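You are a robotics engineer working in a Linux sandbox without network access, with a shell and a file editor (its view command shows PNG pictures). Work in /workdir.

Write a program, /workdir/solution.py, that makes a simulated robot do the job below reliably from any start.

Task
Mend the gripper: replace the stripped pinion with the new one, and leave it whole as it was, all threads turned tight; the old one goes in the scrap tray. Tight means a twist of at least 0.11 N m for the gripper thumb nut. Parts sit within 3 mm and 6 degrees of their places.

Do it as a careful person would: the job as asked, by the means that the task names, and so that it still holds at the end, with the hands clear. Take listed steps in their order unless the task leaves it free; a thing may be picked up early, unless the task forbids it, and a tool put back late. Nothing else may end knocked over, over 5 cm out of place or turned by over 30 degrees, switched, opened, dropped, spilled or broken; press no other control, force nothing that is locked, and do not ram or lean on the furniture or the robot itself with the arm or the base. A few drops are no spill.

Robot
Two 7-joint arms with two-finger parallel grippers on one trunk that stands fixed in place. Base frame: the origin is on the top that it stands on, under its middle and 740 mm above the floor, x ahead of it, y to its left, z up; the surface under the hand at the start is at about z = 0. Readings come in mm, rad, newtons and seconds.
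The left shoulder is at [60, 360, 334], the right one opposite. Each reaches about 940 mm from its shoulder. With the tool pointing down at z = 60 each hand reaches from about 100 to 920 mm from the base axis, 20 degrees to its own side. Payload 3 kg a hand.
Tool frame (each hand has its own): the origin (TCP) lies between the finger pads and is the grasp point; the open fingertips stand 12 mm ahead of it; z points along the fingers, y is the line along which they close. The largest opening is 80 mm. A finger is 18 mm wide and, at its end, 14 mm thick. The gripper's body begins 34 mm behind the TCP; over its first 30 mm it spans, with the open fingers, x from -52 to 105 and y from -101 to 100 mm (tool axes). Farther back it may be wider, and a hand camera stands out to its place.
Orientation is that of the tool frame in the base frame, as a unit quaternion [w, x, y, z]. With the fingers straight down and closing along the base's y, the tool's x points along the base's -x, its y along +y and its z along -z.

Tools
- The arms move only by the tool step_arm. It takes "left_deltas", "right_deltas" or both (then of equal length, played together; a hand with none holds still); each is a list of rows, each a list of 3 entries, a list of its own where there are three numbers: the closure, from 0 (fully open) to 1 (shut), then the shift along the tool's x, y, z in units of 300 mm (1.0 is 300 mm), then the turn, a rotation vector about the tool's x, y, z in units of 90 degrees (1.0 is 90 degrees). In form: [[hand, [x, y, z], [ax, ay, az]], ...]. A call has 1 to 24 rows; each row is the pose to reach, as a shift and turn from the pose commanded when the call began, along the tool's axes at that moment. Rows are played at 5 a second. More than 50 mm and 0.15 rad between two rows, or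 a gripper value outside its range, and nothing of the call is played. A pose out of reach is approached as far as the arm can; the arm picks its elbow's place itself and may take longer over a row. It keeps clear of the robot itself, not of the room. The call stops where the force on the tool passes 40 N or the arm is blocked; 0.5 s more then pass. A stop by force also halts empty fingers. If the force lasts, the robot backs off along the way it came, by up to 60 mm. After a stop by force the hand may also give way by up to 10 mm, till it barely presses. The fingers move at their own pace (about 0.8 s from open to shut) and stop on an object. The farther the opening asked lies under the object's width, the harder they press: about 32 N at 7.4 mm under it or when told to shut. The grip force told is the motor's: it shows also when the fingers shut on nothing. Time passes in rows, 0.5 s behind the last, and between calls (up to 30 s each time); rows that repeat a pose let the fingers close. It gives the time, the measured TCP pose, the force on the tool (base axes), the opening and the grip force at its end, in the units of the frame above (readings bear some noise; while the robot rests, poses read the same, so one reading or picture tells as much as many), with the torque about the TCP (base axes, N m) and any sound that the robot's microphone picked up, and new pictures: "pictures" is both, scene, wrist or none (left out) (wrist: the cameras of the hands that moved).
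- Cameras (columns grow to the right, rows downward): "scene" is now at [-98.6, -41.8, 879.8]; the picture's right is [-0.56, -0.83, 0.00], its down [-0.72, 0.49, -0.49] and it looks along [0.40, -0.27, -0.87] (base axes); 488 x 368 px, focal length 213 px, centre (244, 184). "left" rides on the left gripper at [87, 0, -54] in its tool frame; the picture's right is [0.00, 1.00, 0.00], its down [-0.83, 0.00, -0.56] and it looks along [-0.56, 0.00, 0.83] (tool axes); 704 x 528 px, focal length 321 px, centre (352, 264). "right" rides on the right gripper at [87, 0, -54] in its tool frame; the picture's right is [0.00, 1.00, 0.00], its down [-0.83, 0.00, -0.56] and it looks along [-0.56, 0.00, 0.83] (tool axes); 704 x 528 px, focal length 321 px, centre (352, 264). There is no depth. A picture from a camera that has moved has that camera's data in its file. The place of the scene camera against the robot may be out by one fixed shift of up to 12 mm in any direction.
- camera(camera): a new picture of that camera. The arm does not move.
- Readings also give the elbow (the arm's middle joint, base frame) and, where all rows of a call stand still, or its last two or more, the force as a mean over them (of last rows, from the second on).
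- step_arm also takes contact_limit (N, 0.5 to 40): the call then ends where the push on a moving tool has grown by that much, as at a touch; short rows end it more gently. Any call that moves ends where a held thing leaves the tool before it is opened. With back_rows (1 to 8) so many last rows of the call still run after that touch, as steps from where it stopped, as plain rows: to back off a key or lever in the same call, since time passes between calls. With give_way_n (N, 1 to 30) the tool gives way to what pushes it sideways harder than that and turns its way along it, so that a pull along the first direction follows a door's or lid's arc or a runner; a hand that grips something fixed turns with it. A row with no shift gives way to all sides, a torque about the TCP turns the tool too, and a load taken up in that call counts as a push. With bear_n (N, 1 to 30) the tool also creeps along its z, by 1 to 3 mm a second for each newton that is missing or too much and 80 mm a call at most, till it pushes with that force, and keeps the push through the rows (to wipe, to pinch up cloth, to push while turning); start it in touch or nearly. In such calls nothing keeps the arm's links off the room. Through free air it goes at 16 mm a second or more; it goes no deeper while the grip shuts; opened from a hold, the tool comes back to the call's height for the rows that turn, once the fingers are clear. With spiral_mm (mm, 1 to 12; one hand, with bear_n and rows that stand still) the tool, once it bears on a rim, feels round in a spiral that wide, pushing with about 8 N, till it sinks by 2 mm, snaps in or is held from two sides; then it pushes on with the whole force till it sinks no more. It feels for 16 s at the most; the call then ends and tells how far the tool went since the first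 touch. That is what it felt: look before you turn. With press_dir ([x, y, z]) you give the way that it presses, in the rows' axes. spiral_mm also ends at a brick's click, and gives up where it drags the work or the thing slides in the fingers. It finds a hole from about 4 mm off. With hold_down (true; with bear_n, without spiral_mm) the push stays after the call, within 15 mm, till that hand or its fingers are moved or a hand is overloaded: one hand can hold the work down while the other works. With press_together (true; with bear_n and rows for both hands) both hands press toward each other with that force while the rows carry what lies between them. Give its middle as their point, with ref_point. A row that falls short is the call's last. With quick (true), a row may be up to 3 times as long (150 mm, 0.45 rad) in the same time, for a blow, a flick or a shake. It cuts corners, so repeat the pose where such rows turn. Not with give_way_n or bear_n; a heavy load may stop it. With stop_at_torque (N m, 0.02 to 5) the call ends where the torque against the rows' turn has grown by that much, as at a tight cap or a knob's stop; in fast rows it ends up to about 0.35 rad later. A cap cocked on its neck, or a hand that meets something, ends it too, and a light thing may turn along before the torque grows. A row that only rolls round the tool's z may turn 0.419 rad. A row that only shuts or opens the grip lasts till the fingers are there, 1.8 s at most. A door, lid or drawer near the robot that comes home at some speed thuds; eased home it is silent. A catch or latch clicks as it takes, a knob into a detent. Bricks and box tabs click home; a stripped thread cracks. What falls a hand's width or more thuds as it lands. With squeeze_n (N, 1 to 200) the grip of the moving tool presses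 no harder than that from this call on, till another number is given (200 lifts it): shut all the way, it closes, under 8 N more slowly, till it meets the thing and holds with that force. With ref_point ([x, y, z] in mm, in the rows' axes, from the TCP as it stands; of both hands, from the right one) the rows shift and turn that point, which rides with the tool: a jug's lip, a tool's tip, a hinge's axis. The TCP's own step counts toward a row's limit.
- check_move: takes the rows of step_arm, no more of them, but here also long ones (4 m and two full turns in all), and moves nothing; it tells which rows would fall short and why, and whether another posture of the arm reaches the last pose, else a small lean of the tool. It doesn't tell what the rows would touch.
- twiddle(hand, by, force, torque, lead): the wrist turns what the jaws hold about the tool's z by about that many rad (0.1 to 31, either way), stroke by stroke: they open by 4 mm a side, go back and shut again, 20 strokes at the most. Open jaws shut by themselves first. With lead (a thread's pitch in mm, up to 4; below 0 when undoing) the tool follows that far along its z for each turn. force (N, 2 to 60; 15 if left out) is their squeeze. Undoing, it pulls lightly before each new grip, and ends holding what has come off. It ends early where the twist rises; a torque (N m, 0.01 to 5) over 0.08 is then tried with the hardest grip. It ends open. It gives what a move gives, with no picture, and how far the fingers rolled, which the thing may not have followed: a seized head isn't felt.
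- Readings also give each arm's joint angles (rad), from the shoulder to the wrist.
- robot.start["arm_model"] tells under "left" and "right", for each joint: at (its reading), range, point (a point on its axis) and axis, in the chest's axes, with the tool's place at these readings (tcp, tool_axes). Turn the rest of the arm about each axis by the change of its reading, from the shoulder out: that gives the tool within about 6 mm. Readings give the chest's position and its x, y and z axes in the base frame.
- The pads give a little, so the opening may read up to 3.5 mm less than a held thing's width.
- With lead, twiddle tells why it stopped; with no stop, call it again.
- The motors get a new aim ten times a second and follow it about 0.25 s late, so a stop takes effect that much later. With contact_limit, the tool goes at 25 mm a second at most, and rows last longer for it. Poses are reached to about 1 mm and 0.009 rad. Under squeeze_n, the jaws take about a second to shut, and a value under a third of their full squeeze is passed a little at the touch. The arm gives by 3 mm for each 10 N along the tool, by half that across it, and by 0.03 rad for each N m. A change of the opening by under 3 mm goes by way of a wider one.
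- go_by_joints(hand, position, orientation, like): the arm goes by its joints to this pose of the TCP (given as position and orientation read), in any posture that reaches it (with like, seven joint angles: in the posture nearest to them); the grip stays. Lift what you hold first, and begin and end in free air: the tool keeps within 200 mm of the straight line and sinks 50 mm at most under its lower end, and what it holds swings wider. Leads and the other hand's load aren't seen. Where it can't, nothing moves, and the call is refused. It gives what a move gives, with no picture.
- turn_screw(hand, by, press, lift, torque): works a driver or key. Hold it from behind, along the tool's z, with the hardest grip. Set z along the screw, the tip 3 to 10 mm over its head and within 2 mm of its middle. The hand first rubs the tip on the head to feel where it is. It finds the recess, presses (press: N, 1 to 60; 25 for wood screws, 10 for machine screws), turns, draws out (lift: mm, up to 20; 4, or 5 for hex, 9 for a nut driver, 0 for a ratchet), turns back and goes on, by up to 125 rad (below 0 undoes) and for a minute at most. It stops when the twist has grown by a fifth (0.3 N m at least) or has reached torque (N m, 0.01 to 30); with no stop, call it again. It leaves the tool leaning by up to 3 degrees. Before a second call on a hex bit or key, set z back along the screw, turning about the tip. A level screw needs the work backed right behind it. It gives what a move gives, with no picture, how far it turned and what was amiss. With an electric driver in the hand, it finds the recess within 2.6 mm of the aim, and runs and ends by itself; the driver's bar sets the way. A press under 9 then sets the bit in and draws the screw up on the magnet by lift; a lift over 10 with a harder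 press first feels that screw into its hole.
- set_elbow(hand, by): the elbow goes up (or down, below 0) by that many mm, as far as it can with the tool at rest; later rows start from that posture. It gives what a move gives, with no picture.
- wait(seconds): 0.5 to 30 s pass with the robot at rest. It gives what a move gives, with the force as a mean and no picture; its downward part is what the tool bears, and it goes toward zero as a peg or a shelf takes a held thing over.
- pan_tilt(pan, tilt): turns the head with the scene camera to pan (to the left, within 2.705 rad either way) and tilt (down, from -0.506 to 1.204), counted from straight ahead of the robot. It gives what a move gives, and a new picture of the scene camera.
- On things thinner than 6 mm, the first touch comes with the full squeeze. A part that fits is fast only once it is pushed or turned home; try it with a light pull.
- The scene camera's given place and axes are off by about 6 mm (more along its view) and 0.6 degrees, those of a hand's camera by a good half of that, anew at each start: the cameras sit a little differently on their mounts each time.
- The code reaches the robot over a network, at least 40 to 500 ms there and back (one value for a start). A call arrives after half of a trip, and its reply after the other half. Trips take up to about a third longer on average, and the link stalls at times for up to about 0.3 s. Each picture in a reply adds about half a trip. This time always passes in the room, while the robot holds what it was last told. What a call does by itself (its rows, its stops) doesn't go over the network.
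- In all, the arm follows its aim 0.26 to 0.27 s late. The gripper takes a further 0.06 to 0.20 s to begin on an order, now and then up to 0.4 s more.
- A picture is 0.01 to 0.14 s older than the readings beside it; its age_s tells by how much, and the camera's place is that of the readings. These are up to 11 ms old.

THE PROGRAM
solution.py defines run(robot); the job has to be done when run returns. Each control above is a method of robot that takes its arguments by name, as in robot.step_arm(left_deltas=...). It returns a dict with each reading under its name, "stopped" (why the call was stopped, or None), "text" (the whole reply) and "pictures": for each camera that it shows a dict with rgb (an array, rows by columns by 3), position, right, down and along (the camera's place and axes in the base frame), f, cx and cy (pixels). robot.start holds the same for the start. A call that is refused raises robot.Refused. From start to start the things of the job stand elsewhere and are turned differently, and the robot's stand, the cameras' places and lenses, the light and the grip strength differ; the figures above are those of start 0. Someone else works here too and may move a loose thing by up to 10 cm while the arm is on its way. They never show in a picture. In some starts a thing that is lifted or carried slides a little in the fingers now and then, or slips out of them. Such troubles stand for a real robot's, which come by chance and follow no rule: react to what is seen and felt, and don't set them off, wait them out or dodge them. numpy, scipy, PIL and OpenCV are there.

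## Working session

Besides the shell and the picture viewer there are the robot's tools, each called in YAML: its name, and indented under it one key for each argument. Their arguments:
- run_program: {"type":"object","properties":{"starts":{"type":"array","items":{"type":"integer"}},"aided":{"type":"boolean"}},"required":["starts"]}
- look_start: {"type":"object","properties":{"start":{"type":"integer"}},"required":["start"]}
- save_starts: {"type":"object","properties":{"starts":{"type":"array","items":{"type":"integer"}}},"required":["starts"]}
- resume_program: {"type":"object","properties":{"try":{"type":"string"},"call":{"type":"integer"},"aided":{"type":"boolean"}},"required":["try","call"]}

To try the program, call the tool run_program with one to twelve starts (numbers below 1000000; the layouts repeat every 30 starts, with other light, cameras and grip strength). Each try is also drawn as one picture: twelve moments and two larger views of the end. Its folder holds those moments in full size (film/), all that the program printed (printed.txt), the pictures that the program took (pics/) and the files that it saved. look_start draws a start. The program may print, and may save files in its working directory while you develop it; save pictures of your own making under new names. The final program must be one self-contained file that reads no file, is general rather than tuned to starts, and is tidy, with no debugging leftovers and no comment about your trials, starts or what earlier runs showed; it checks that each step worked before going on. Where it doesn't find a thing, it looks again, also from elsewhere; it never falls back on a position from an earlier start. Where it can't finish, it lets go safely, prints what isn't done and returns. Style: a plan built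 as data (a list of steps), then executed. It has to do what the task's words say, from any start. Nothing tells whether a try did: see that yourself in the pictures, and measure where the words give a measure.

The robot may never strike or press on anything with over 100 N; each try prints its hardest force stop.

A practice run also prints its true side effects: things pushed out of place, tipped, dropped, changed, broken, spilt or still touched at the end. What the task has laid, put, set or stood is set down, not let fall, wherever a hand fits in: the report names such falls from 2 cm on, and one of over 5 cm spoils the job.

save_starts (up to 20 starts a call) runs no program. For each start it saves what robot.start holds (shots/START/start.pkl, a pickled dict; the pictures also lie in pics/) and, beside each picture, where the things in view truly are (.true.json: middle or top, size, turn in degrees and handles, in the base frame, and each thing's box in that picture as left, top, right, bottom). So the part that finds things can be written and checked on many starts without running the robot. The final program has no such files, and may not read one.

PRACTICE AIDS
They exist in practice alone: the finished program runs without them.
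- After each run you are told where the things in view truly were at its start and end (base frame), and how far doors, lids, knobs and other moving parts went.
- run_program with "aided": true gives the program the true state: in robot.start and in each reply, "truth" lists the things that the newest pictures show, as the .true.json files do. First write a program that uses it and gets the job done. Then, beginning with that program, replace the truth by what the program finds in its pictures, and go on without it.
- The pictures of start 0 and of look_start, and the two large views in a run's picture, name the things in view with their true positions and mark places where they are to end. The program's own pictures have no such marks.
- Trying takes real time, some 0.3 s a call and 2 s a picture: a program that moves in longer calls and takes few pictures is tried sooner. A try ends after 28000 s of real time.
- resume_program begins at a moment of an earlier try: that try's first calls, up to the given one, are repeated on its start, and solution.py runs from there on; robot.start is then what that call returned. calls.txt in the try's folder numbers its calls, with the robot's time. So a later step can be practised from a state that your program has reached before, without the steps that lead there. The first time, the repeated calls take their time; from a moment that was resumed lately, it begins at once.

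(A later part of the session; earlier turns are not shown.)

run_program:
  starts: [63,73,77,79,87,60,68,75,82,86]
  aided: true

```text
start 63: the program ran to its end; ended at 739 s after 1391 calls; force stops 3, the hardest at 45 N; side effects: none; picture: runs/029_start63/film.png
truly, at the start (base frame, mm): gripper housing middle [317.0, 46.0, 33.0], turned -77.0 degrees; gripper jaw middle [312.0, 31.0, 65.0], turned -77.0 degrees; gripper jaw middle [322.0, 61.0, 65.0], turned 103.0 degrees; pinion middle [313.0, 392.0, 12.0], turned 135.0 degrees; bearing bridge middle [317.0, 46.0, 51.0], turned -77.0 degrees; grip scrap tray top [389.0, -225.0, 4.0], turned -95.0 degrees; gripper leaflet middle [591.0, 64.0, 133.0], turned -83.0 degrees; pinion board middle [370.0, 282.0, 7.0], turned -94.0 degrees; scrap tray middle [389.0, -225.0, 12.0], turned -95.0 degrees
truly, at the end (base frame, mm): gripper housing middle [320.0, 38.0, 33.0], turned -63.0 degrees; gripper jaw middle [319.0, 23.0, 65.0], turned -63.0 degrees; gripper jaw middle [321.0, 53.0, 65.0], turned 117.0 degrees; pinion middle [313.0, 392.0, 12.0], turned 135.0 degrees; bearing bridge middle [325.0, 24.0, 61.0], turned -84.0 degrees; grip scrap tray top [389.0, -225.0, 4.0], turned -95.0 degrees; pinion board middle [370.0, 282.0, 7.0], turned -94.0 degrees
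Could not take off the bearing bridge: the bearing bridge slipped out of the fingers
Could not take off the bearing bridge: stopped in row 2 (left hand): the force on the tool passed its limit at 40 N (the readings are from 
Could not take off the bearing bridge: stopped in row 2 (left hand): the force on the tool passed its limit at 40 N (the readings are from 
Could not take off the bearing bridge: there is no way to look there
Could not take off the bearing bridge: there is no way to look there
Not done: take off the bearing bridge; put the stripped pinion in the scrap tray; line up the jaws; put in the new pinion; put on the bearing bridge; screw on the first thumb nut; screw on the second thumb nut; tighten the first thumb nut; tighten the second thumb nut; leave the jaws as they were; check the mended gripper; take the hands away

start 73: the program ran to its end; ended at 1006 s after 886 calls; force stops 0; side effects: none; picture: runs/029_start73/film.png
truly, at the start (base frame, mm): gripper housing middle [123.0, 126.0, 33.0], turned -146.0 degrees; gripper jaw middle [107.0, 125.0, 65.0], turned -146.0 degrees; gripper jaw middle [139.0, 127.0, 65.0], turned 34.0 degrees; pinion middle [414.0, 248.0, 12.0], turned 130.0 degrees; bearing bridge middle [123.0, 126.0, 51.0], turned -146.0 degrees; gripper thumb nut middle [101.0, 159.0, 63.0], turned -146.0 degrees; gripper thumb nut middle [145.0, 93.0, 63.0], turned -146.0 degrees; grip scrap tray top [362.0, 102.0, 4.0], turned -78.0 degrees; gripper leaflet middle [591.0, 205.0, 133.0], turned -95.0 degrees; pinion board middle [362.0, 426.0, 7.0], turned -59.0 degrees; scrap tray middle [362.0, 102.0, 12.0], turned -78.0 degrees
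truly, at the end (base frame, mm): gripper housing middle [116.0, 129.0, 33.0], turned -143.0 degrees; gripper jaw middle [101.0, 128.0, 65.0], turned -143.0 degrees; gripper jaw middle [132.0, 131.0, 65.0], turned 37.0 degrees; pinion middle [116.0, 130.0, 48.0], turned 125.0 degrees; bearing bridge middle [117.0, 129.0, 51.0], turned -143.0 degrees; gripper thumb nut middle [92.0, 161.0, 63.0], turned 36.0 degrees; gripper thumb nut middle [141.0, 98.0, 63.0], turned 47.0 degrees; stripped pinion middle [364.0, 85.0, 16.0], turned -139.0 degrees; grip scrap tray top [362.0, 102.0, 4.0], turned -78.0 degrees
The gripper is mended, and the stripped pinion is in the scrap tray.

start 77: the program ran to its end; ended at 1306 s after 909 calls; force stops 0; side effects: none; picture: runs/029_start77/film.png
truly, at the start (base frame, mm): gripper housing middle [211.0, -191.0, 33.0], turned -95.0 degrees; gripper jaw middle [202.0, -204.0, 65.0], turned -95.0 degrees; gripper jaw middle [220.0, -178.0, 65.0], turned 85.0 degrees; pinion middle [321.0, -89.0, 12.0], turned -143.0 degrees; bearing bridge middle [211.0, -191.0, 51.0], turned -95.0 degrees; grip scrap tray top [294.0, -393.0, 4.0], turned -112.0 degrees; scrap tray middle [294.0, -393.0, 12.0], turned -112.0 degrees; gripper leaflet middle [521.0, -269.0, 133.0], turned -86.0 degrees; pinion board middle [271.0, 128.0, 7.0], turned -108.0 degrees
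truly, at the end (base frame, mm): gripper housing middle [221.0, -198.0, 33.0], turned -95.0 degrees; gripper jaw middle [212.0, -211.0, 65.0], turned -96.0 degrees; gripper jaw middle [230.0, -185.0, 65.0], turned 85.0 degrees; pinion middle [221.0, -198.0, 48.0], turned -153.0 degrees; bearing bridge middle [222.0, -199.0, 51.0], turned 85.0 degrees; gripper thumb nut middle [181.0, -195.0, 63.0], turned 59.0 degrees; gripper thumb nut middle [261.0, -202.0, 63.0], turned 82.0 degrees; stripped pinion middle [300.0, -376.0, 16.0], turned -84.0 degrees; grip scrap tray top [294.0, -393.0, 4.0], turned -112.0 degrees; pinion board middle [271.0, 128.0, 7.0], turned -108.0 degrees
The gripper is mended, and the stripped pinion is in the scrap tray.

start 79: the program ran to its end; ended at 1342 s after 914 calls; force stops 0; side effects: none; picture: runs/029_start79/film.png
truly, at the start (base frame, mm): gripper housing middle [228.0, 35.0, 33.0], turned -92.0 degrees; gripper jaw middle [220.0, 22.0, 65.0], turned -92.0 degrees; gripper jaw middle [236.0, 48.0, 65.0], turned 88.0 degrees; pinion middle [380.0, 92.0, 12.0], turned 136.0 degrees; bearing bridge middle [228.0, 35.0, 51.0], turned -92.0 degrees; grip scrap tray top [251.0, -155.0, 4.0], turned -102.0 degrees; gripper leaflet middle [556.0, 144.0, 133.0], turned -95.0 degrees; pinion board middle [293.0, 325.0, 7.0], turned -118.0 degrees
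truly, at the end (base frame, mm): gripper housing middle [217.0, 27.0, 33.0], turned -90.0 degrees; gripper jaw middle [209.0, 14.0, 65.0], turned -90.0 degrees; gripper jaw middle [226.0, 41.0, 65.0], turned 90.0 degrees; pinion middle [218.0, 28.0, 48.0], turned -153.0 degrees; bearing bridge middle [218.0, 28.0, 51.0], turned -90.0 degrees; gripper thumb nut middle [177.0, 27.0, 63.0], turned 130.0 degrees; gripper thumb nut middle [257.0, 28.0, 63.0], turned 73.0 degrees; stripped pinion middle [254.0, -138.0, 16.0], turned -76.0 degrees; grip scrap tray top [251.0, -155.0, 4.0], turned -102.0 degrees; scrap tray middle [251.0, -155.0, 12.0], turned -102.0 degrees
The gripper is mended, and the stripped pinion is in the scrap tray.

start 87: the program ran to its end; ended at 956 s after 817 calls; force stops 0; side effects: none; picture: runs/029_start87/film.png
truly, at the start (base frame, mm): gripper housing middle [360.0, -152.0, 33.0], turned -124.0 degrees; gripper jaw middle [346.0, -159.0, 65.0], turned -124.0 degrees; gripper jaw middle [375.0, -146.0, 65.0], turned 56.0 degrees; pinion middle [330.0, 140.0, 20.0], turned -109.0 degrees; bearing bridge middle [360.0, -152.0, 51.0], turned -124.0 degrees; gripper thumb nut middle [394.0, -175.0, 63.0], turned -124.0 degrees; stripped pinion middle [360.0, -152.0, 48.0], turned -124.0 degrees; grip scrap tray top [344.0, -410.0, 4.0], turned -76.0 degrees; gripper leaflet middle [595.0, -76.0, 133.0], turned -88.0 degrees; scrap tray middle [344.0, -410.0, 12.0], turned -76.0 degrees
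truly, at the end (base frame, mm): gripper housing middle [361.0, -159.0, 33.0], turned -124.0 degrees; gripper jaw middle [347.0, -166.0, 65.0], turned -124.0 degrees; gripper jaw middle [374.0, -153.0, 65.0], turned 55.0 degrees; pinion middle [361.0, -160.0, 48.0], turned -126.0 degrees; bearing bridge middle [361.0, -159.0, 51.0], turned -124.0 degrees; gripper thumb nut middle [327.0, -137.0, 63.0], turned -12.0 degrees; gripper thumb nut middle [394.0, -182.0, 63.0], turned 36.0 degrees; stripped pinion middle [341.0, -391.0, 16.0], turned -107.0 degrees; grip scrap tray top [344.0, -411.0, 4.0], turned -76.0 degrees; gripper leaflet middle [595.0, -76.0, 133.0], turned -88.0 degrees; scrap tray middle [344.0, -411.0, 12.0], turned -76.0 degrees; pinion board middle [346.0, 110.0, 7.0], turned -87.0 degrees
Could not take the hands away: the arm finds no way
Could not take the hands away: the arm finds no way
Could not take the hands away: the arm finds no way
Could not take the hands away: the arm finds no way
Could not take the hands away: the arm finds no way
Could not take the hands away: the arm finds no way
Not done: take the hands away

start 60: the program ran to its end; ended at 1038 s after 842 calls; force stops 0; side effects: none; picture: runs/029_start60/film.png
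truly, at the start (base frame, mm): gripper housing middle [319.0, -293.0, 33.0], turned -58.0 degrees; gripper jaw middle [319.0, -309.0, 65.0], turned -58.0 degrees; gripper jaw middle [319.0, -277.0, 65.0], turned 122.0 degrees; pinion middle [313.0, -39.0, 12.0], turned 91.0 degrees; bearing bridge middle [319.0, -293.0, 51.0], turned -58.0 degrees; gripper thumb nut middle [285.0, -314.0, 63.0], turned -58.0 degrees; gripper thumb nut middle [353.0, -272.0, 63.0], turned -58.0 degrees; stripped pinion middle [319.0, -293.0, 48.0], turned -58.0 degrees; grip scrap tray top [344.0, -510.0, 4.0], turned -80.0 degrees; gripper leaflet middle [579.0, -127.0, 133.0], turned -93.0 degrees; scrap tray middle [344.0, -510.0, 12.0], turned -80.0 degrees; pinion board middle [384.0, 56.0, 7.0], turned -117.0 degrees
truly, at the end (base frame, mm): gripper housing middle [328.0, -298.0, 33.0], turned -57.0 degrees; gripper jaw middle [328.0, -312.0, 65.0], turned -58.0 degrees; gripper jaw middle [327.0, -283.0, 65.0], turned 124.0 degrees; pinion middle [328.0, -297.0, 48.0], turned 120.0 degrees; bearing bridge middle [328.0, -298.0, 51.0], turned -56.0 degrees; gripper thumb nut middle [294.0, -320.0, 63.0], turned 103.0 degrees; gripper thumb nut middle [361.0, -276.0, 63.0], turned 102.0 degrees; stripped pinion middle [347.0, -524.0, 16.0], turned 10.0 degrees; pinion board middle [384.0, 56.0, 7.0], turned -117.0 degrees
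Could not take off the second thumb nut: the second thumb nut slipped out of the fingers
Could not take off the bearing bridge: the bearing bridge slipped out of the fingers
The gripper is mended, and the stripped pinion is in the scrap tray.

start 68: the program ran to its end; ended at 1132 s after 5085 calls; force stops 0; side effects: none; picture: runs/029_start68/film.png
truly, at the start (base frame, mm): gripper housing middle [333.0, -118.0, 33.0], turned -81.0 degrees; gripper jaw middle [327.0, -133.0, 65.0], turned -81.0 degrees; gripper jaw middle [338.0, -104.0, 65.0], turned 99.0 degrees; pinion middle [278.0, 67.0, 20.0], turned 168.0 degrees; bearing bridge middle [333.0, -118.0, 51.0], turned -81.0 degrees; gripper thumb nut middle [372.0, -112.0, 63.0], turned -81.0 degrees; gripper leaflet middle [540.0, -232.0, 133.0], turned -91.0 degrees; scrap tray middle [255.0, -387.0, 12.0], turned -68.0 degrees; pinion board middle [313.0, 97.0, 7.0], turned -100.0 degrees
truly, at the end (base frame, mm): gripper housing middle [332.0, -122.0, 33.0], turned -78.0 degrees; gripper jaw middle [327.0, -138.0, 65.0], turned -78.0 degrees; gripper jaw middle [336.0, -107.0, 65.0], turned 102.0 degrees; pinion middle [278.0, 67.0, 20.0], turned 168.0 degrees; bearing bridge middle [190.0, 49.0, 4.0], turned -90.0 degrees; gripper thumb nut middle [205.0, -45.0, 8.0], turned 108.0 degrees; gripper thumb nut middle [445.0, 58.0, 8.0], turned -34.0 degrees; stripped pinion middle [332.0, -122.0, 48.0], turned -76.0 degrees; grip scrap tray top [255.0, -387.0, 4.0], turned -68.0 degrees; gripper leaflet middle [540.0, -232.0, 133.0], turned -91.0 degrees; scrap tray middle [255.0, -387.0, 12.0], turned -68.0 degrees
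Could not take off the bearing bridge: the bearing bridge slipped out of the fingers
Could not take off the bearing bridge: there is no way to look there
Could not take off the bearing bridge: the bearing bridge is not to be found
Could not take off the bearing bridge: the bearing bridge is not to be found
Could not take off the bearing bridge: the bearing bridge is not to be found
Not done: take off the bearing bridge; put the stripped pinion in the scrap tray; line up the jaws; put in the new pinion; put on the bearing bridge; screw on the first thumb nut; screw on the second thumb nut; tighten the first thumb nut; tighten the second thumb nut; leave the jaws as they were; check the mended gripper; take the hands away

start 75: the program ran to its end; ended at 1168 s after 915 calls; force stops 0; side effects: none; picture: runs/029_start75/film.png
truly, at the start (base frame, mm): gripper housing middle [309.0, -292.0, 33.0], turned -127.0 degrees; gripper jaw middle [295.0, -298.0, 65.0], turned -127.0 degrees; gripper jaw middle [324.0, -286.0, 65.0], turned 53.0 degrees; pinion middle [417.0, -92.0, 12.0], turned -154.0 degrees; bearing bridge middle [309.0, -292.0, 51.0], turned -127.0 degrees; gripper thumb nut middle [277.0, -268.0, 63.0], turned -127.0 degrees; gripper thumb nut middle [341.0, -316.0, 63.0], turned -127.0 degrees; stripped pinion middle [309.0, -292.0, 48.0], turned -127.0 degrees; grip scrap tray top [400.0, -499.0, 4.0], turned -110.0 degrees; gripper leaflet middle [573.0, -166.0, 133.0], turned -93.0 degrees; scrap tray middle [400.0, -499.0, 12.0], turned -110.0 degrees; pinion board middle [353.0, 36.0, 7.0], turned -89.0 degrees
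truly, at the end (base frame, mm): gripper housing middle [304.0, -300.0, 33.0], turned -127.0 degrees; gripper jaw middle [290.0, -305.0, 65.0], turned -128.0 degrees; gripper jaw middle [318.0, -294.0, 65.0], turned 53.0 degrees; pinion middle [304.0, -299.0, 48.0], turned -133.0 degrees; bearing bridge middle [304.0, -300.0, 51.0], turned -128.0 degrees; gripper thumb nut middle [272.0, -275.0, 63.0], turned -3.0 degrees; gripper thumb nut middle [336.0, -324.0, 63.0], turned 47.0 degrees; scrap tray middle [400.0, -499.0, 12.0], turned -110.0 degrees; gripper leaflet middle [573.0, -166.0, 133.0], turned -93.0 degrees; pinion board middle [353.0, 36.0, 7.0], turned -89.0 degrees
Could not take the hands away: the arm finds no way
Could not take the hands away: the arm finds no way
Could not take the hands away: the arm finds no way
Could not take the hands away: the arm finds no way
Could not take the hands away: the arm finds no way
Could not take the hands away: the arm finds no way
Not done: take the hands away

start 82: the program ran to its end; ended at 1183 s after 900 calls; force stops 0; side effects: none; picture: runs/029_start82/film.png
truly, at the start (base frame, mm): gripper housing middle [368.0, -104.0, 33.0], turned -66.0 degrees; gripper jaw middle [367.0, -120.0, 65.0], turned -66.0 degrees; gripper jaw middle [370.0, -89.0, 65.0], turned 114.0 degrees; pinion middle [334.0, 92.0, 17.0], turned 146.0 degrees; bearing bridge middle [368.0, -104.0, 51.0], turned -66.0 degrees; gripper thumb nut middle [332.0, -120.0, 63.0], turned -66.0 degrees; gripper thumb nut middle [405.0, -88.0, 63.0], turned -66.0 degrees; stripped pinion middle [368.0, -104.0, 48.0], turned -66.0 degrees; grip scrap tray top [346.0, -342.0, 4.0], turned -65.0 degrees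; gripper leaflet middle [600.0, -69.0, 133.0], turned -95.0 degrees; scrap tray middle [346.0, -342.0, 12.0], turned -65.0 degrees; pinion board middle [341.0, 148.0, 7.0], turned -80.0 degrees
truly, at the end (base frame, mm): gripper housing middle [369.0, -111.0, 33.0], turned -66.0 degrees; gripper jaw middle [367.0, -126.0, 65.0], turned -66.0 degrees; gripper jaw middle [371.0, -96.0, 65.0], turned 114.0 degrees; pinion middle [369.0, -111.0, 48.0], turned 172.0 degrees; bearing bridge middle [369.0, -111.0, 51.0], turned -66.0 degrees; gripper thumb nut middle [333.0, -128.0, 63.0], turned -14.0 degrees; gripper thumb nut middle [406.0, -95.0, 63.0], turned 96.0 degrees; grip scrap tray top [346.0, -342.0, 4.0], turned -65.0 degrees; pinion board middle [341.0, 149.0, 7.0], turned -80.0 degrees
The gripper is mended, and the stripped pinion is in the scrap tray.

start 86: the program ran to its end; ended at 1264 s after 1074 calls; force stops 0; side effects: none; picture: runs/029_start86/film.png
truly, at the start (base frame, mm): gripper housing middle [170.0, -170.0, 33.0], turned -60.0 degrees; gripper jaw middle [170.0, -185.0, 65.0], turned -60.0 degrees; gripper jaw middle [170.0, -154.0, 65.0], turned 120.0 degrees; pinion middle [342.0, -193.0, 12.0], turned 100.0 degrees; bearing bridge middle [170.0, -170.0, 51.0], turned -60.0 degrees; grip scrap tray top [375.0, -451.0, 4.0], turned -71.0 degrees; gripper leaflet middle [604.0, -185.0, 133.0], turned -99.0 degrees; scrap tray middle [375.0, -451.0, 12.0], turned -71.0 degrees; pinion board middle [353.0, 35.0, 7.0], turned -96.0 degrees
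truly, at the end (base frame, mm): gripper housing middle [180.0, -171.0, 33.0], turned -58.0 degrees; gripper jaw middle [181.0, -187.0, 65.0], turned -58.0 degrees; gripper jaw middle [180.0, -155.0, 65.0], turned 121.0 degrees; pinion middle [180.0, -171.0, 48.0], turned 150.0 degrees; bearing bridge middle [181.0, -171.0, 51.0], turned -59.0 degrees; gripper thumb nut middle [146.0, -192.0, 63.0], turned 103.0 degrees; gripper thumb nut middle [214.0, -150.0, 63.0], turned 75.0 degrees; grip scrap tray top [375.0, -451.0, 4.0], turned -71.0 degrees; pinion board middle [353.0, 35.0, 7.0], turned -96.0 degrees
Could not take off the first thumb nut: the first thumb nut slipped out of the fingers
The gripper is mended, and the stripped pinion is in the scrap tray.
```

```bash
cd /workdir; python3 dev/sm.py $(ls runs | tail -1 | cut -c1-3)
```

```text
start60 L J[-0.1 0. ] [toftn] [tostn] DROP F! +6 DROP F! J[-0.9 0.1] rub:pinp@63.4 [softn] -4 rub:sostn@75.7 [sostn] +4 [tftn] [tstn] J[-0.8 -1.6] shift -10 J[-1. -1.] 1038.5s  (-8.1 -4.7 0.0 y1.9 t0)
start63 R J[ 0.5 -0.2] [toftn] e +3 [tostn] e +11 DROP DROP F! F! F! F! F! 739.4s  (-7.7 -1.4 0.0 y14.2 t0)
start68 L J[ 0.1 -0.1] [toftn] [tostn 2.4] +3 DROP DROP F! F! F! F! F! 1131.7s  (-3.6 1.7 0.0 y3.6 t0)
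start73 R J[-0.3 -0.1] [toftn 2.4] [toftn 2.0] halt +9 [tostn] e J[-0.9 -0.5] rub:pinp@62.5 [softn 2.4] -5 [sostn] [tftn 1.8] [tstn] J[-2. -1.5] shift J[-0.1 -1.5] shift e J[-0.2 -0.8] 1006.0s  (-3.4 6.6 0.0 y3.6 t0)
start75 L J[-0.4 -0. ] [toftn] [tostn] +12 e J[-1. -0.8] shift -11 J[-0.5 -0.6] rub:pinp@61.6 [softn] -13 rub:sostn@77.1 [sostn] -10 [tftn] +3 [tstn] J[-2.3 -1.1] shift +17 J[-2.2 -0.8] shift J[-0.5 -0.7] F! F! F! F! F! F! 1167.3s  (-9.3 -0.4 0.0 y-0.4 t0)
start77 L J[ 0.2 -0.2] [toftn 2.4] [tostn] +13 J[-0.5 -0.2] shift e -8 J[0.4 0. ] rub:pinp@63.1 rub:softn@76.5 [softn 1.8] -5 rub:sostn@76.7 [sostn] -11 [tftn] [tstn] e J[-0.9 -0. ] shift +12 J[ 0.2 -0. ] 1306.0s  (-6.6 -10.7 0.0 y0.0 t0)
start79 R J[-0.1 -0. ] [toftn] e e +6 [tostn] e +3 J[-1.3 -1. ] rub:pinp@62.5 [softn] e -5 rub:sostn@82.0 rub:sostn@82.1 rub:sostn@82.1 rub:sostn@76.2 rub:sostn@75.9 [sostn] e e [tftn] e e [tstn] e +7 J[-2.4 -2.9] shift e -6 J[-2.2 -1.9] shift J[-0.1 -1.6] shift J[-0. -0.3] 1342.2s  (-8.0 10.3 0.0 y1.9 t0)
start82 L J[-0.1 0.1] [toftn] [tostn] +3 J[1.1 0.3] shift J[-0.2 0.3] rub:pinp@62.3 [softn] -6 [sostn] +3 [tftn] -6 [tstn] J[-3.7 -3.1] shift +6 J[-2.2 -3.1] shift J[-2. -0.5] shift J[ 0.3 -0.5] 1183.3s  (-6.8 2.3 0.0 y0.6 t0)
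start86 L J[-0. -0.2] [toftn 1.8] DROP DROP F! [tostn] +10 J[-0.8 0.1] rub:pinp@62.6 rub:pobb@61.8 [softn 1.4] -4 [sostn] e [tftn 1.4] [tstn] J[-5. -3.3] shift -4 J[-1.5 -3.2] shift J[-1.5 0.3] shift J[0.1 0.3] 1264.0s  (-5.9 -8.1 0.0 y1.7 t0)
start87 L J[-0. -0.1] [toftn] [tostn] +11 J[-0.2 0.4] [softn] -3 rub:sostn@76.7 [sostn] -6 [tftn] [tstn] e J[-1.1 0.2] F! F! F! F! F! F! 955.1s  (-5.8 -3.8 0.0 y-0.4 t0)
```

```bash
cd /workdir/dev; wc -l src/*.py; cat src/a_geometry.py; cat src/c_hand.py
```

```text
  145 src/a_geometry.py
  220 src/b_vision.py
  250 src/c_hand.py
  788 src/d_job.py
 1403 total
"""Mend the gripper on the bench: put the new pinion in place of the stripped one.

The hand cameras find the things by colour and measure them by fitting their outlines.
Lengths are in mm and angles in rad; a pose is a 4 x 4 matrix in the base frame.
"""
from dataclasses import dataclass
from functools import cache
from itertools import chain, product

import cv2
import numpy as np
from numpy.linalg import inv, norm
from scipy import ndimage
from scipy.optimize import least_squares
from scipy.spatial.transform import Rotation

PI = np.pi


class Fault(Exception):
    """A step has not worked out; it may be tried again."""


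class Halt(Fault):
    """The arm has stopped short of its aim."""


# ---------------------------------------------------------------- Poses

def frame(position=(0, 0, 0), turn=(0, 0, 0)):
    pose = np.eye(4)
    pose[:3, :3] = Rotation.from_rotvec(turn).as_matrix()
    pose[:3, 3] = position
    return pose


def flat(x, y, z, yaw=0.0):
    return frame((x, y, z), (0, 0, yaw))


def pointing(position, yaw, pitch=0.0):
    """A tool that points down; at yaw 0 its camera is on the robot's side."""
    return flat(*position, yaw) @ frame(turn=(0, PI + pitch, 0))


def raised(pose, by):
    return frame((0, 0, by)) @ pose


def drawn_back(tool, by):
    return tool @ frame((0, 0, -by))


def carry(pose, points):
    return np.asarray(points, float) @ pose[:3, :3].T + pose[:3, 3]


def heading(pose):
    return np.arctan2(-pose[0, 1], pose[1, 1])


def tilt(pose):
    return np.arccos(np.clip(pose[2, 2], -1, 1))


def rotvec(pose):
    return Rotation.from_matrix(pose[:3, :3]).as_rotvec()


def apart(a, b):
    return norm(a[:2, 3] - b[:2, 3])


def wrap(angle, period=2 * PI):
    return (angle + period / 2) % period - period / 2


# ---------------------------------------------------------------- Shapes

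def circle(radius, x=0.0):
    angles = np.arange(24) * PI / 12
    return np.c_[x + radius * np.cos(angles), radius * np.sin(angles)]


def oblong(half_x, half_y, corner=0.0, x=0.0, y=0.0):
    arc = np.linspace(0, PI / 2, 5) if corner else np.zeros(1)
    return np.vstack([np.c_[x + sx * (half_x - corner) + corner * np.cos(arc + k * PI / 2),
                            y + sy * (half_y - corner) + corner * np.sin(arc + k * PI / 2)]
                      for k, (sx, sy) in enumerate(((1, 1), (-1, 1), (-1, -1), (1, -1)))])


def ring(outline, z):
    return np.c_[outline, np.full(len(outline), z)]


def prism(outline, low, high, upper=None):
    return np.stack([ring(outline, low), ring(outline if upper is None else upper, high)])


def sides(corners):
    return list(zip(corners, np.roll(corners, 1, 0)))


def along_edges(edges, spacing):
    """Points along the edges, and the edges' direction at each."""
    points, tangents = [], []
    for a, b in edges:
        n = int(np.ceil(norm(b - a) / spacing))
        points += [a + (b - a) * (i + 0.5) / n for i in range(n)]
        tangents += [(b - a) / norm(b - a)] * n
    return np.array(points), np.array(tangents)


class Shape:
    """A thing's looks: convex solids of one colour, with bores through them and sharp rims on them.

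    It looks the same again after a turn by `period` (0: round). `fair` is the share of its
    outline that a picture has to bear out.
    """

    def __init__(self, colour, solids, period, fair, spacing, bores=(), rims=()):
        self.colour, self.solids, self.bores, self.period, self.fair = colour, solids, bores, period, fair
        self.edges = along_edges([edge for low, high in [*solids, *bores]
                                  for edge in [*zip(low, high), *sides(low), *sides(high)]], spacing)
        self.rims = along_edges([edge for rim in rims for edge in sides(rim)], spacing) if rims else None
        self.points = self.edges[0]
        self.height = self.points[:, 2].max()
        self.radius = norm(self.points[:, :2], axis=1).max()
        self.yaws = np.arange(0, period, PI / 12) if period else [0.0]


TOOTH = np.array([[12.2, -2.05], [14.5, -1.85], [17.3, -0.65], [17.3, 0.65], [14.5, 1.85], [12.2, 2.05]])
GEAR = [prism(circle(12.8), 1, 9.5), prism(circle(7.9), 9.5, 23), prism(circle(7.9), 23, 24.1, circle(6.8)),
        *(carry(flat(0, 0, 0, k * PI / 6), prism(TOOTH, 1, 9.5)) for k in range(12))]
NEW_PINION = Shape('orange', GEAR, PI / 6, 0.55, 1.2)
OLD_PINION = Shape('grey', GEAR, PI / 6, 0.4, 1.2)
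NUT = Shape('yellow', [prism(circle(7), 0, 5.5), prism(circle(11.85), 5.5, 15.2),
                       prism(circle(11.85), 15.2, 15.9, circle(11.1))], 0, 0.42, 1.5)
BRIDGE = Shape('black', [prism(oblong(50, 14, 6), 0.3, 7.7)], PI, 0.4, 2,
               bores=[prism(circle(radius, x), 0.3, 7.7) for radius, x in ((3.5, -40), (8.3, 0), (3.5, 40))])
HOUSING = Shape('blue', [prism(oblong(69.6, 30.5), 0.2, 47), prism(oblong(11.6, 49.5), 0.2, 47)], PI, 0.33, 3,
                rims=[ring(oblong(69.8, 30.6), 47), ring(oblong(66, 25.4), 47)])
JAW = Shape('white', [prism(oblong(4, 9, x=42), 93.5, 94)], 2 * PI, 0.42, 1)
TRAY = Shape('red', [prism(oblong(60, 45, 10), 0, 24)], PI, 0.35, 3)


# ---------------------------------------------------------------- Moving

class Hand:
    """One arm. `aim` is the pose last commanded, `pose` the one last measured.

    `load` is the part in its fingers, and `hold` that part's pose in the tool frame.
    """
    OPEN = 80

    def __init__(self, robot, side):
        self.robot, self.side = robot, side
        self.outward = 1 if side == 'left' else -1
        self.shoulder = np.array([60.0, 360.0 * self.outward])
        self.mount, self.calibrated = np.eye(4), False
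        self.load = self.hold = None
        self.read(robot.start)
        self.aim, self.opening = self.pose, self.OPEN

    def read(self, reply):
        w, x, y, z = reply[self.side + '_orientation']
        self.pose = frame(reply[self.side + '_position'], Rotation.from_quat([x, y, z, w]).as_rotvec())
        self.width, self.push = reply[self.side + '_grip_width'], reply[self.side + '_wrist_force'][2]
        self.joints, self.reply = reply[self.side + '_joint angles'], reply

    def polar(self, point):
        """A point's distance and bearing from the shoulder, and its height."""
        x, y = point[:2] - self.shoulder
        return np.array([np.hypot(x, y), np.arctan2(y, x), point[2]])

    def point(self, distance, bearing, z):
        return np.r_[self.shoulder + distance * np.array([np.cos(bearing), np.sin(bearing)]), z]

    def easy_yaw(self, point):
        """The yaw at which the last joint is in the middle of its range."""
        return self.polar(point)[1] - self.outward * PI / 4

    def yaw(self, pose):
        easy = self.easy_yaw(pose[:3, 3])
        return easy + wrap(heading(pose) - easy)

    def eased(self, pose):
        """The nearest pose at which the arm moves freely, in a list; an empty one if it does so here."""
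        place = self.polar(pose[:3, 3])
        free = np.clip(place, (340, -1.0, 0), (640, 1.0, 500))
        return [] if np.allclose(place, free) else [frame(self.point(*free) - pose[:3, 3]) @ pose]

    def line(self, start, goal, pace=40):
        """Poses from start to goal, `pace` mm apart, that swing round the shoulder."""
        a, b = self.polar(start[:3, 3]), self.polar(goal[:3, 3])
        spin = self.yaw(goal) - self.yaw(start)
        lean = rotvec(inv(flat(0, 0, 0, spin) @ start) @ goal)
        count = int(max(norm((b - a) * (1, max(a[0], b[0]), 1)) / pace, (abs(spin) + norm(lean)) / 0.14)) + 1
        poses = []
        for t in np.arange(1, count + 1) / count:
            pose = flat(0, 0, 0, t * spin) @ start @ frame(turn=t * lean)
            pose[:3, 3] = self.point(*(a + t * (b - a)))
            poses.append(pose)
        return poses

    def rows(self, poses, opening):
        steps = [inv(self.aim) @ pose for pose in poses]
        return {self.side + '_deltas': [[1 - opening / self.OPEN, (step[:3, 3] / 300).tolist(),
                                         (rotvec(step) / (PI / 2)).tolist()] for step in steps]}

    def reaches(self, poses):
        some = poses[::-int(np.ceil(len(poses) / 24))][::-1]
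        try:
            return 'every row is in reach' in self.robot.check_move(**self.rows(some, self.opening))['text']
        except self.robot.Refused:
            return False

    def follow(self, poses, opening=None, **options):
        """Go through the poses. Tells whether a touch or twist named in `options` ended the move."""
        if opening is not None and not self.load:
            self.opening = opening
        for first in range(0, len(poses), 24):
            some = poses[first:first + 24]
            self.read(self.robot.step_arm(**self.rows(some, self.opening), **options))
            stop, short = self.reply['stopped'] or '', 'out of reach' in self.reply['text']
            self.aim = self.pose if stop or short or 'bear_n' in options else some[-1]
            if self.load and ('left the tool' in stop or self.width < self.load.width - 4.5):
                part, self.load = self.load, None
                part.pose, part.known = flat(*self.pose[:2, 3], 0), False
                raise Fault(f'the {part.name} slipped out of the fingers')
            if 'asked' in stop:
                return True
            if stop or short:
                raise Halt(stop or 'a pose was out of reach')
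        return False

    def go(self, goal=None, opening=None, pace=40, **options):
        return self.follow(self.line(self.aim, self.aim if goal is None else goal, pace), opening, **options)

    def raise_elbow(self):
        """Much rolling of the wrist lets the elbow creep sideways, which narrows the arm's reach."""
        if abs(self.joints[2]) > 0.9:
            self.read(self.robot.set_elbow(hand=self.side, by=120))

    def unwind(self, goal):
        """Go through free air to the goal, into a posture with the elbow on top."""
        x, y, z, w = Rotation.from_matrix(goal[:3, :3]).as_quat()
        bearing = self.polar(goal[:3, 3])[1]
        like = [-self.outward * bearing, -0.8, 0, 2.6, 0, 1.3, self.outward * (heading(goal) - bearing)]
        self.read(self.robot.go_by_joints(hand=self.side, position=goal[:3, 3].tolist(), orientation=[w, x, y, z], like=like))
        self.aim = self.pose if self.reply['stopped'] else goal

    def settle(self, goal):
        """Take out what the arm stands off the goal."""
        for _ in range(5):
            error, twist = goal[:3, 3] - self.pose[:3, 3], rotvec(inv(self.pose) @ goal)
            if norm(error[:2]) < 0.3 and abs(error[2]) < 1 and norm(twist) < 0.008:
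                return
            self.go(frame(0.7 * error) @ self.aim @ frame(turn=0.5 * twist))

    def rub(self, goal, width, twist):
        """Bear lightly on the load and rub it round about the goal, so that it sinks in where it fits."""
        centre = raised(goal, self.aim[2, 3] - goal[2, 3])
        pivot = frame((centre @ self.hold)[:3, 3])
        poses = []
        for phase in np.arange(1, 25) * PI / 24:
            swell = np.sqrt(abs(np.sin(phase)))
            offset = flat(*swell * np.array([width * np.cos(7 * phase), width * np.sin(7 * phase), 0, twist * np.sin(4 * phase)]))
            poses.append(pivot @ offset @ inv(pivot) @ centre)
        self.follow(poses, bear_n=4)

    def close_on(self, part):
        self.follow([self.aim] * 2, part.width - 8.5)
        if abs(self.width - part.width) > 3:
            self.go(opening=part.opening)
            raise Fault(f'the fingers did not close on the {part.name}')

    def lift_force(self):
        """The mean upward force on the tool at rest."""
        self.follow([self.aim] * 8)
        return self.reply[self.side + '_mean force'][2]

    def look(self):
        self.follow([self.aim], pictures='wrist')
        y = self.width / 2
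        finger = [prism(oblong(10.5, 8, y=y + 7.5), -9, 13.5),
                  prism(oblong(12, 14, y=y + 20), -40, -6, oblong(11, 8, y=y + 9))]
        fingers = [carry(self.pose, solid * (1, side, 1)) for solid in finger for side in (1, -1)]
        return View(self.reply['pictures'][self.side], self.mount, fingers)

    def clearance(self, pose, opening, tops):
        """How far the hand at this pose stays from the bench and from obstacles, given by their tops."""
        half = opening / 2
        boxes = [(-10, 10, half + 14, 12), (-12, 12, half + 24, -6), (-35, 35, 101, -34), (-52, 105, 50, -34)]
        if self.load:
            boxes.append((-25, 80, 20, 28))
        x, y, z = carry(inv(pose), tops[norm(tops[:, :2] - pose[:2, 3], axis=1) < 220]).T
        gaps = [np.max([near - x, x - far, abs(y) - wide, z - front], 0).min(initial=99) for near, far, wide, front in boxes]
        lowest = min(carry(pose, ring(oblong((far - near) / 2, wide, x=(far + near) / 2), front))[:, 2].min()
                     for near, far, wide, front in boxes[:4])
        return min(gaps) if lowest > 1.5 else -1


class Strokes:
    """A hand that stands at a thumb nut and turns it, stroke by stroke, between two yaws.

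    It presses down all the while, for nothing else keeps the housing from turning along.
    `depth` is how far below its grip it has to aim for that; the arm's give differs with its posture.
    """

    def __init__(self, hand, nut, top, low, high):
        self.hand, self.nut, self.low, self.high = hand, nut, low, high
        self.top, self.turned, self.halts = top, 0.0, 0
        self.press, self.depth = 17.0, 3.0
        self.place = hand.aim[:3, 3] - (0, 0, top)

    def at(self, yaw, dz=0.0):
        return pointing(self.place + (0, 0, self.top + dz), yaw)

    def roll(self, yaw, step, dz=0.0, rise=0.0, **options):
        hand, start = self.hand, self.hand.yaw(self.hand.aim)
        count = int(abs(yaw - start) / step) + 1
        return hand.follow([self.at(start + (yaw - start) * t, dz + rise * t) for t in np.arange(1, count + 1) / count], **options)

    def bear_down(self, yaw):
        hand = self.hand
        hand.follow([self.at(yaw, -self.depth * share) for share in (0, 0.4, 0.8, 1)], self.nut.width - 8.5)
        if abs(hand.width - self.nut.width) > 3:
            raise Fault(f'the fingers did not close on the {self.nut.name}')
        while hand.push < self.press - 3 and self.depth < 7:
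            self.depth += 1
            hand.go(self.at(yaw, -self.depth))
        if hand.push > self.press + 4:
            self.depth -= 1
            hand.go(self.at(yaw, -self.depth))

    def give_in(self, target):
        """After a halt on the way to the target yaw: press less, or keep short of that place."""
        yaw = self.hand.yaw(self.hand.pose)
        self.halts += 1
        if self.hand.reply['stopped']:
            self.press, self.depth = max(self.press - 2, 13), max(self.depth - 2, 2)
        elif target > yaw:
            self.high = yaw - 0.15
        else:
            self.low = yaw + 0.15
        if self.halts > 5 or self.high - self.low < 0.45:
            raise Fault(f'the hand is hindered in turning the {self.nut.name}')

    def stroke(self, turn, step, **options):
        """One stroke, which undoes the nut if `turn` is above 0. Tells whether the twist ended it."""
        hand, tight = self.hand, False
        start = target = (self.low + self.high - turn) / 2
        hand.raise_elbow()
        try:
            self.roll(start, 0.4)
            self.bear_down(start)
            target = start + turn
            tight = self.roll(target, step, -self.depth, self.top_after(turn) - self.top, **options)
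        except Halt:
            self.give_in(target)
        turned = 0 if target == start else hand.yaw(hand.aim) - start
        self.top, self.turned = self.top_after(turned), self.turned + turned
        hand.go(self.at(hand.yaw(hand.aim)))
        hand.go(opening=self.nut.opening)
        return tight

    def top_after(self, turn):
        return np.clip(self.top + LEAD * turn / (2 * PI), TIGHT_TOP, LOOSE_TOP)

    def wind(self, turns, step, **options):
        end = self.turned + turns * 2 * PI
        while abs(left := end - self.turned) > 0.1:
            if self.stroke(left / np.ceil(abs(left) / (self.high - self.low)), step, **options):
                return True
        return False

    def draw_up(self):
        """Run the nut down: briskly at first, and slowly where it may come snug. Tells whether it did."""
        brisk = max((self.top - TIGHT_TOP) / LEAD - 1.3, 0)
        self.wind(-brisk, 0.4, stop_at_torque=TIGHT[1])
        return self.wind(-3, 0.12, stop_at_torque=SNUG)

    def is_free(self):
        """Lift the nut a little: while the thread still holds, the housing hangs on it."""
        hand, middle = self.hand, self.at((self.low + self.high) / 2)
        hand.go(middle)
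        empty = hand.lift_force()
        hand.close_on(self.nut)
        hand.go(raised(middle, 4), pace=2)
        free = hand.lift_force() > empty - 0.9
        if not free:
            hand.go(middle, pace=2)
            hand.go(opening=self.nut.opening)
        return free
```

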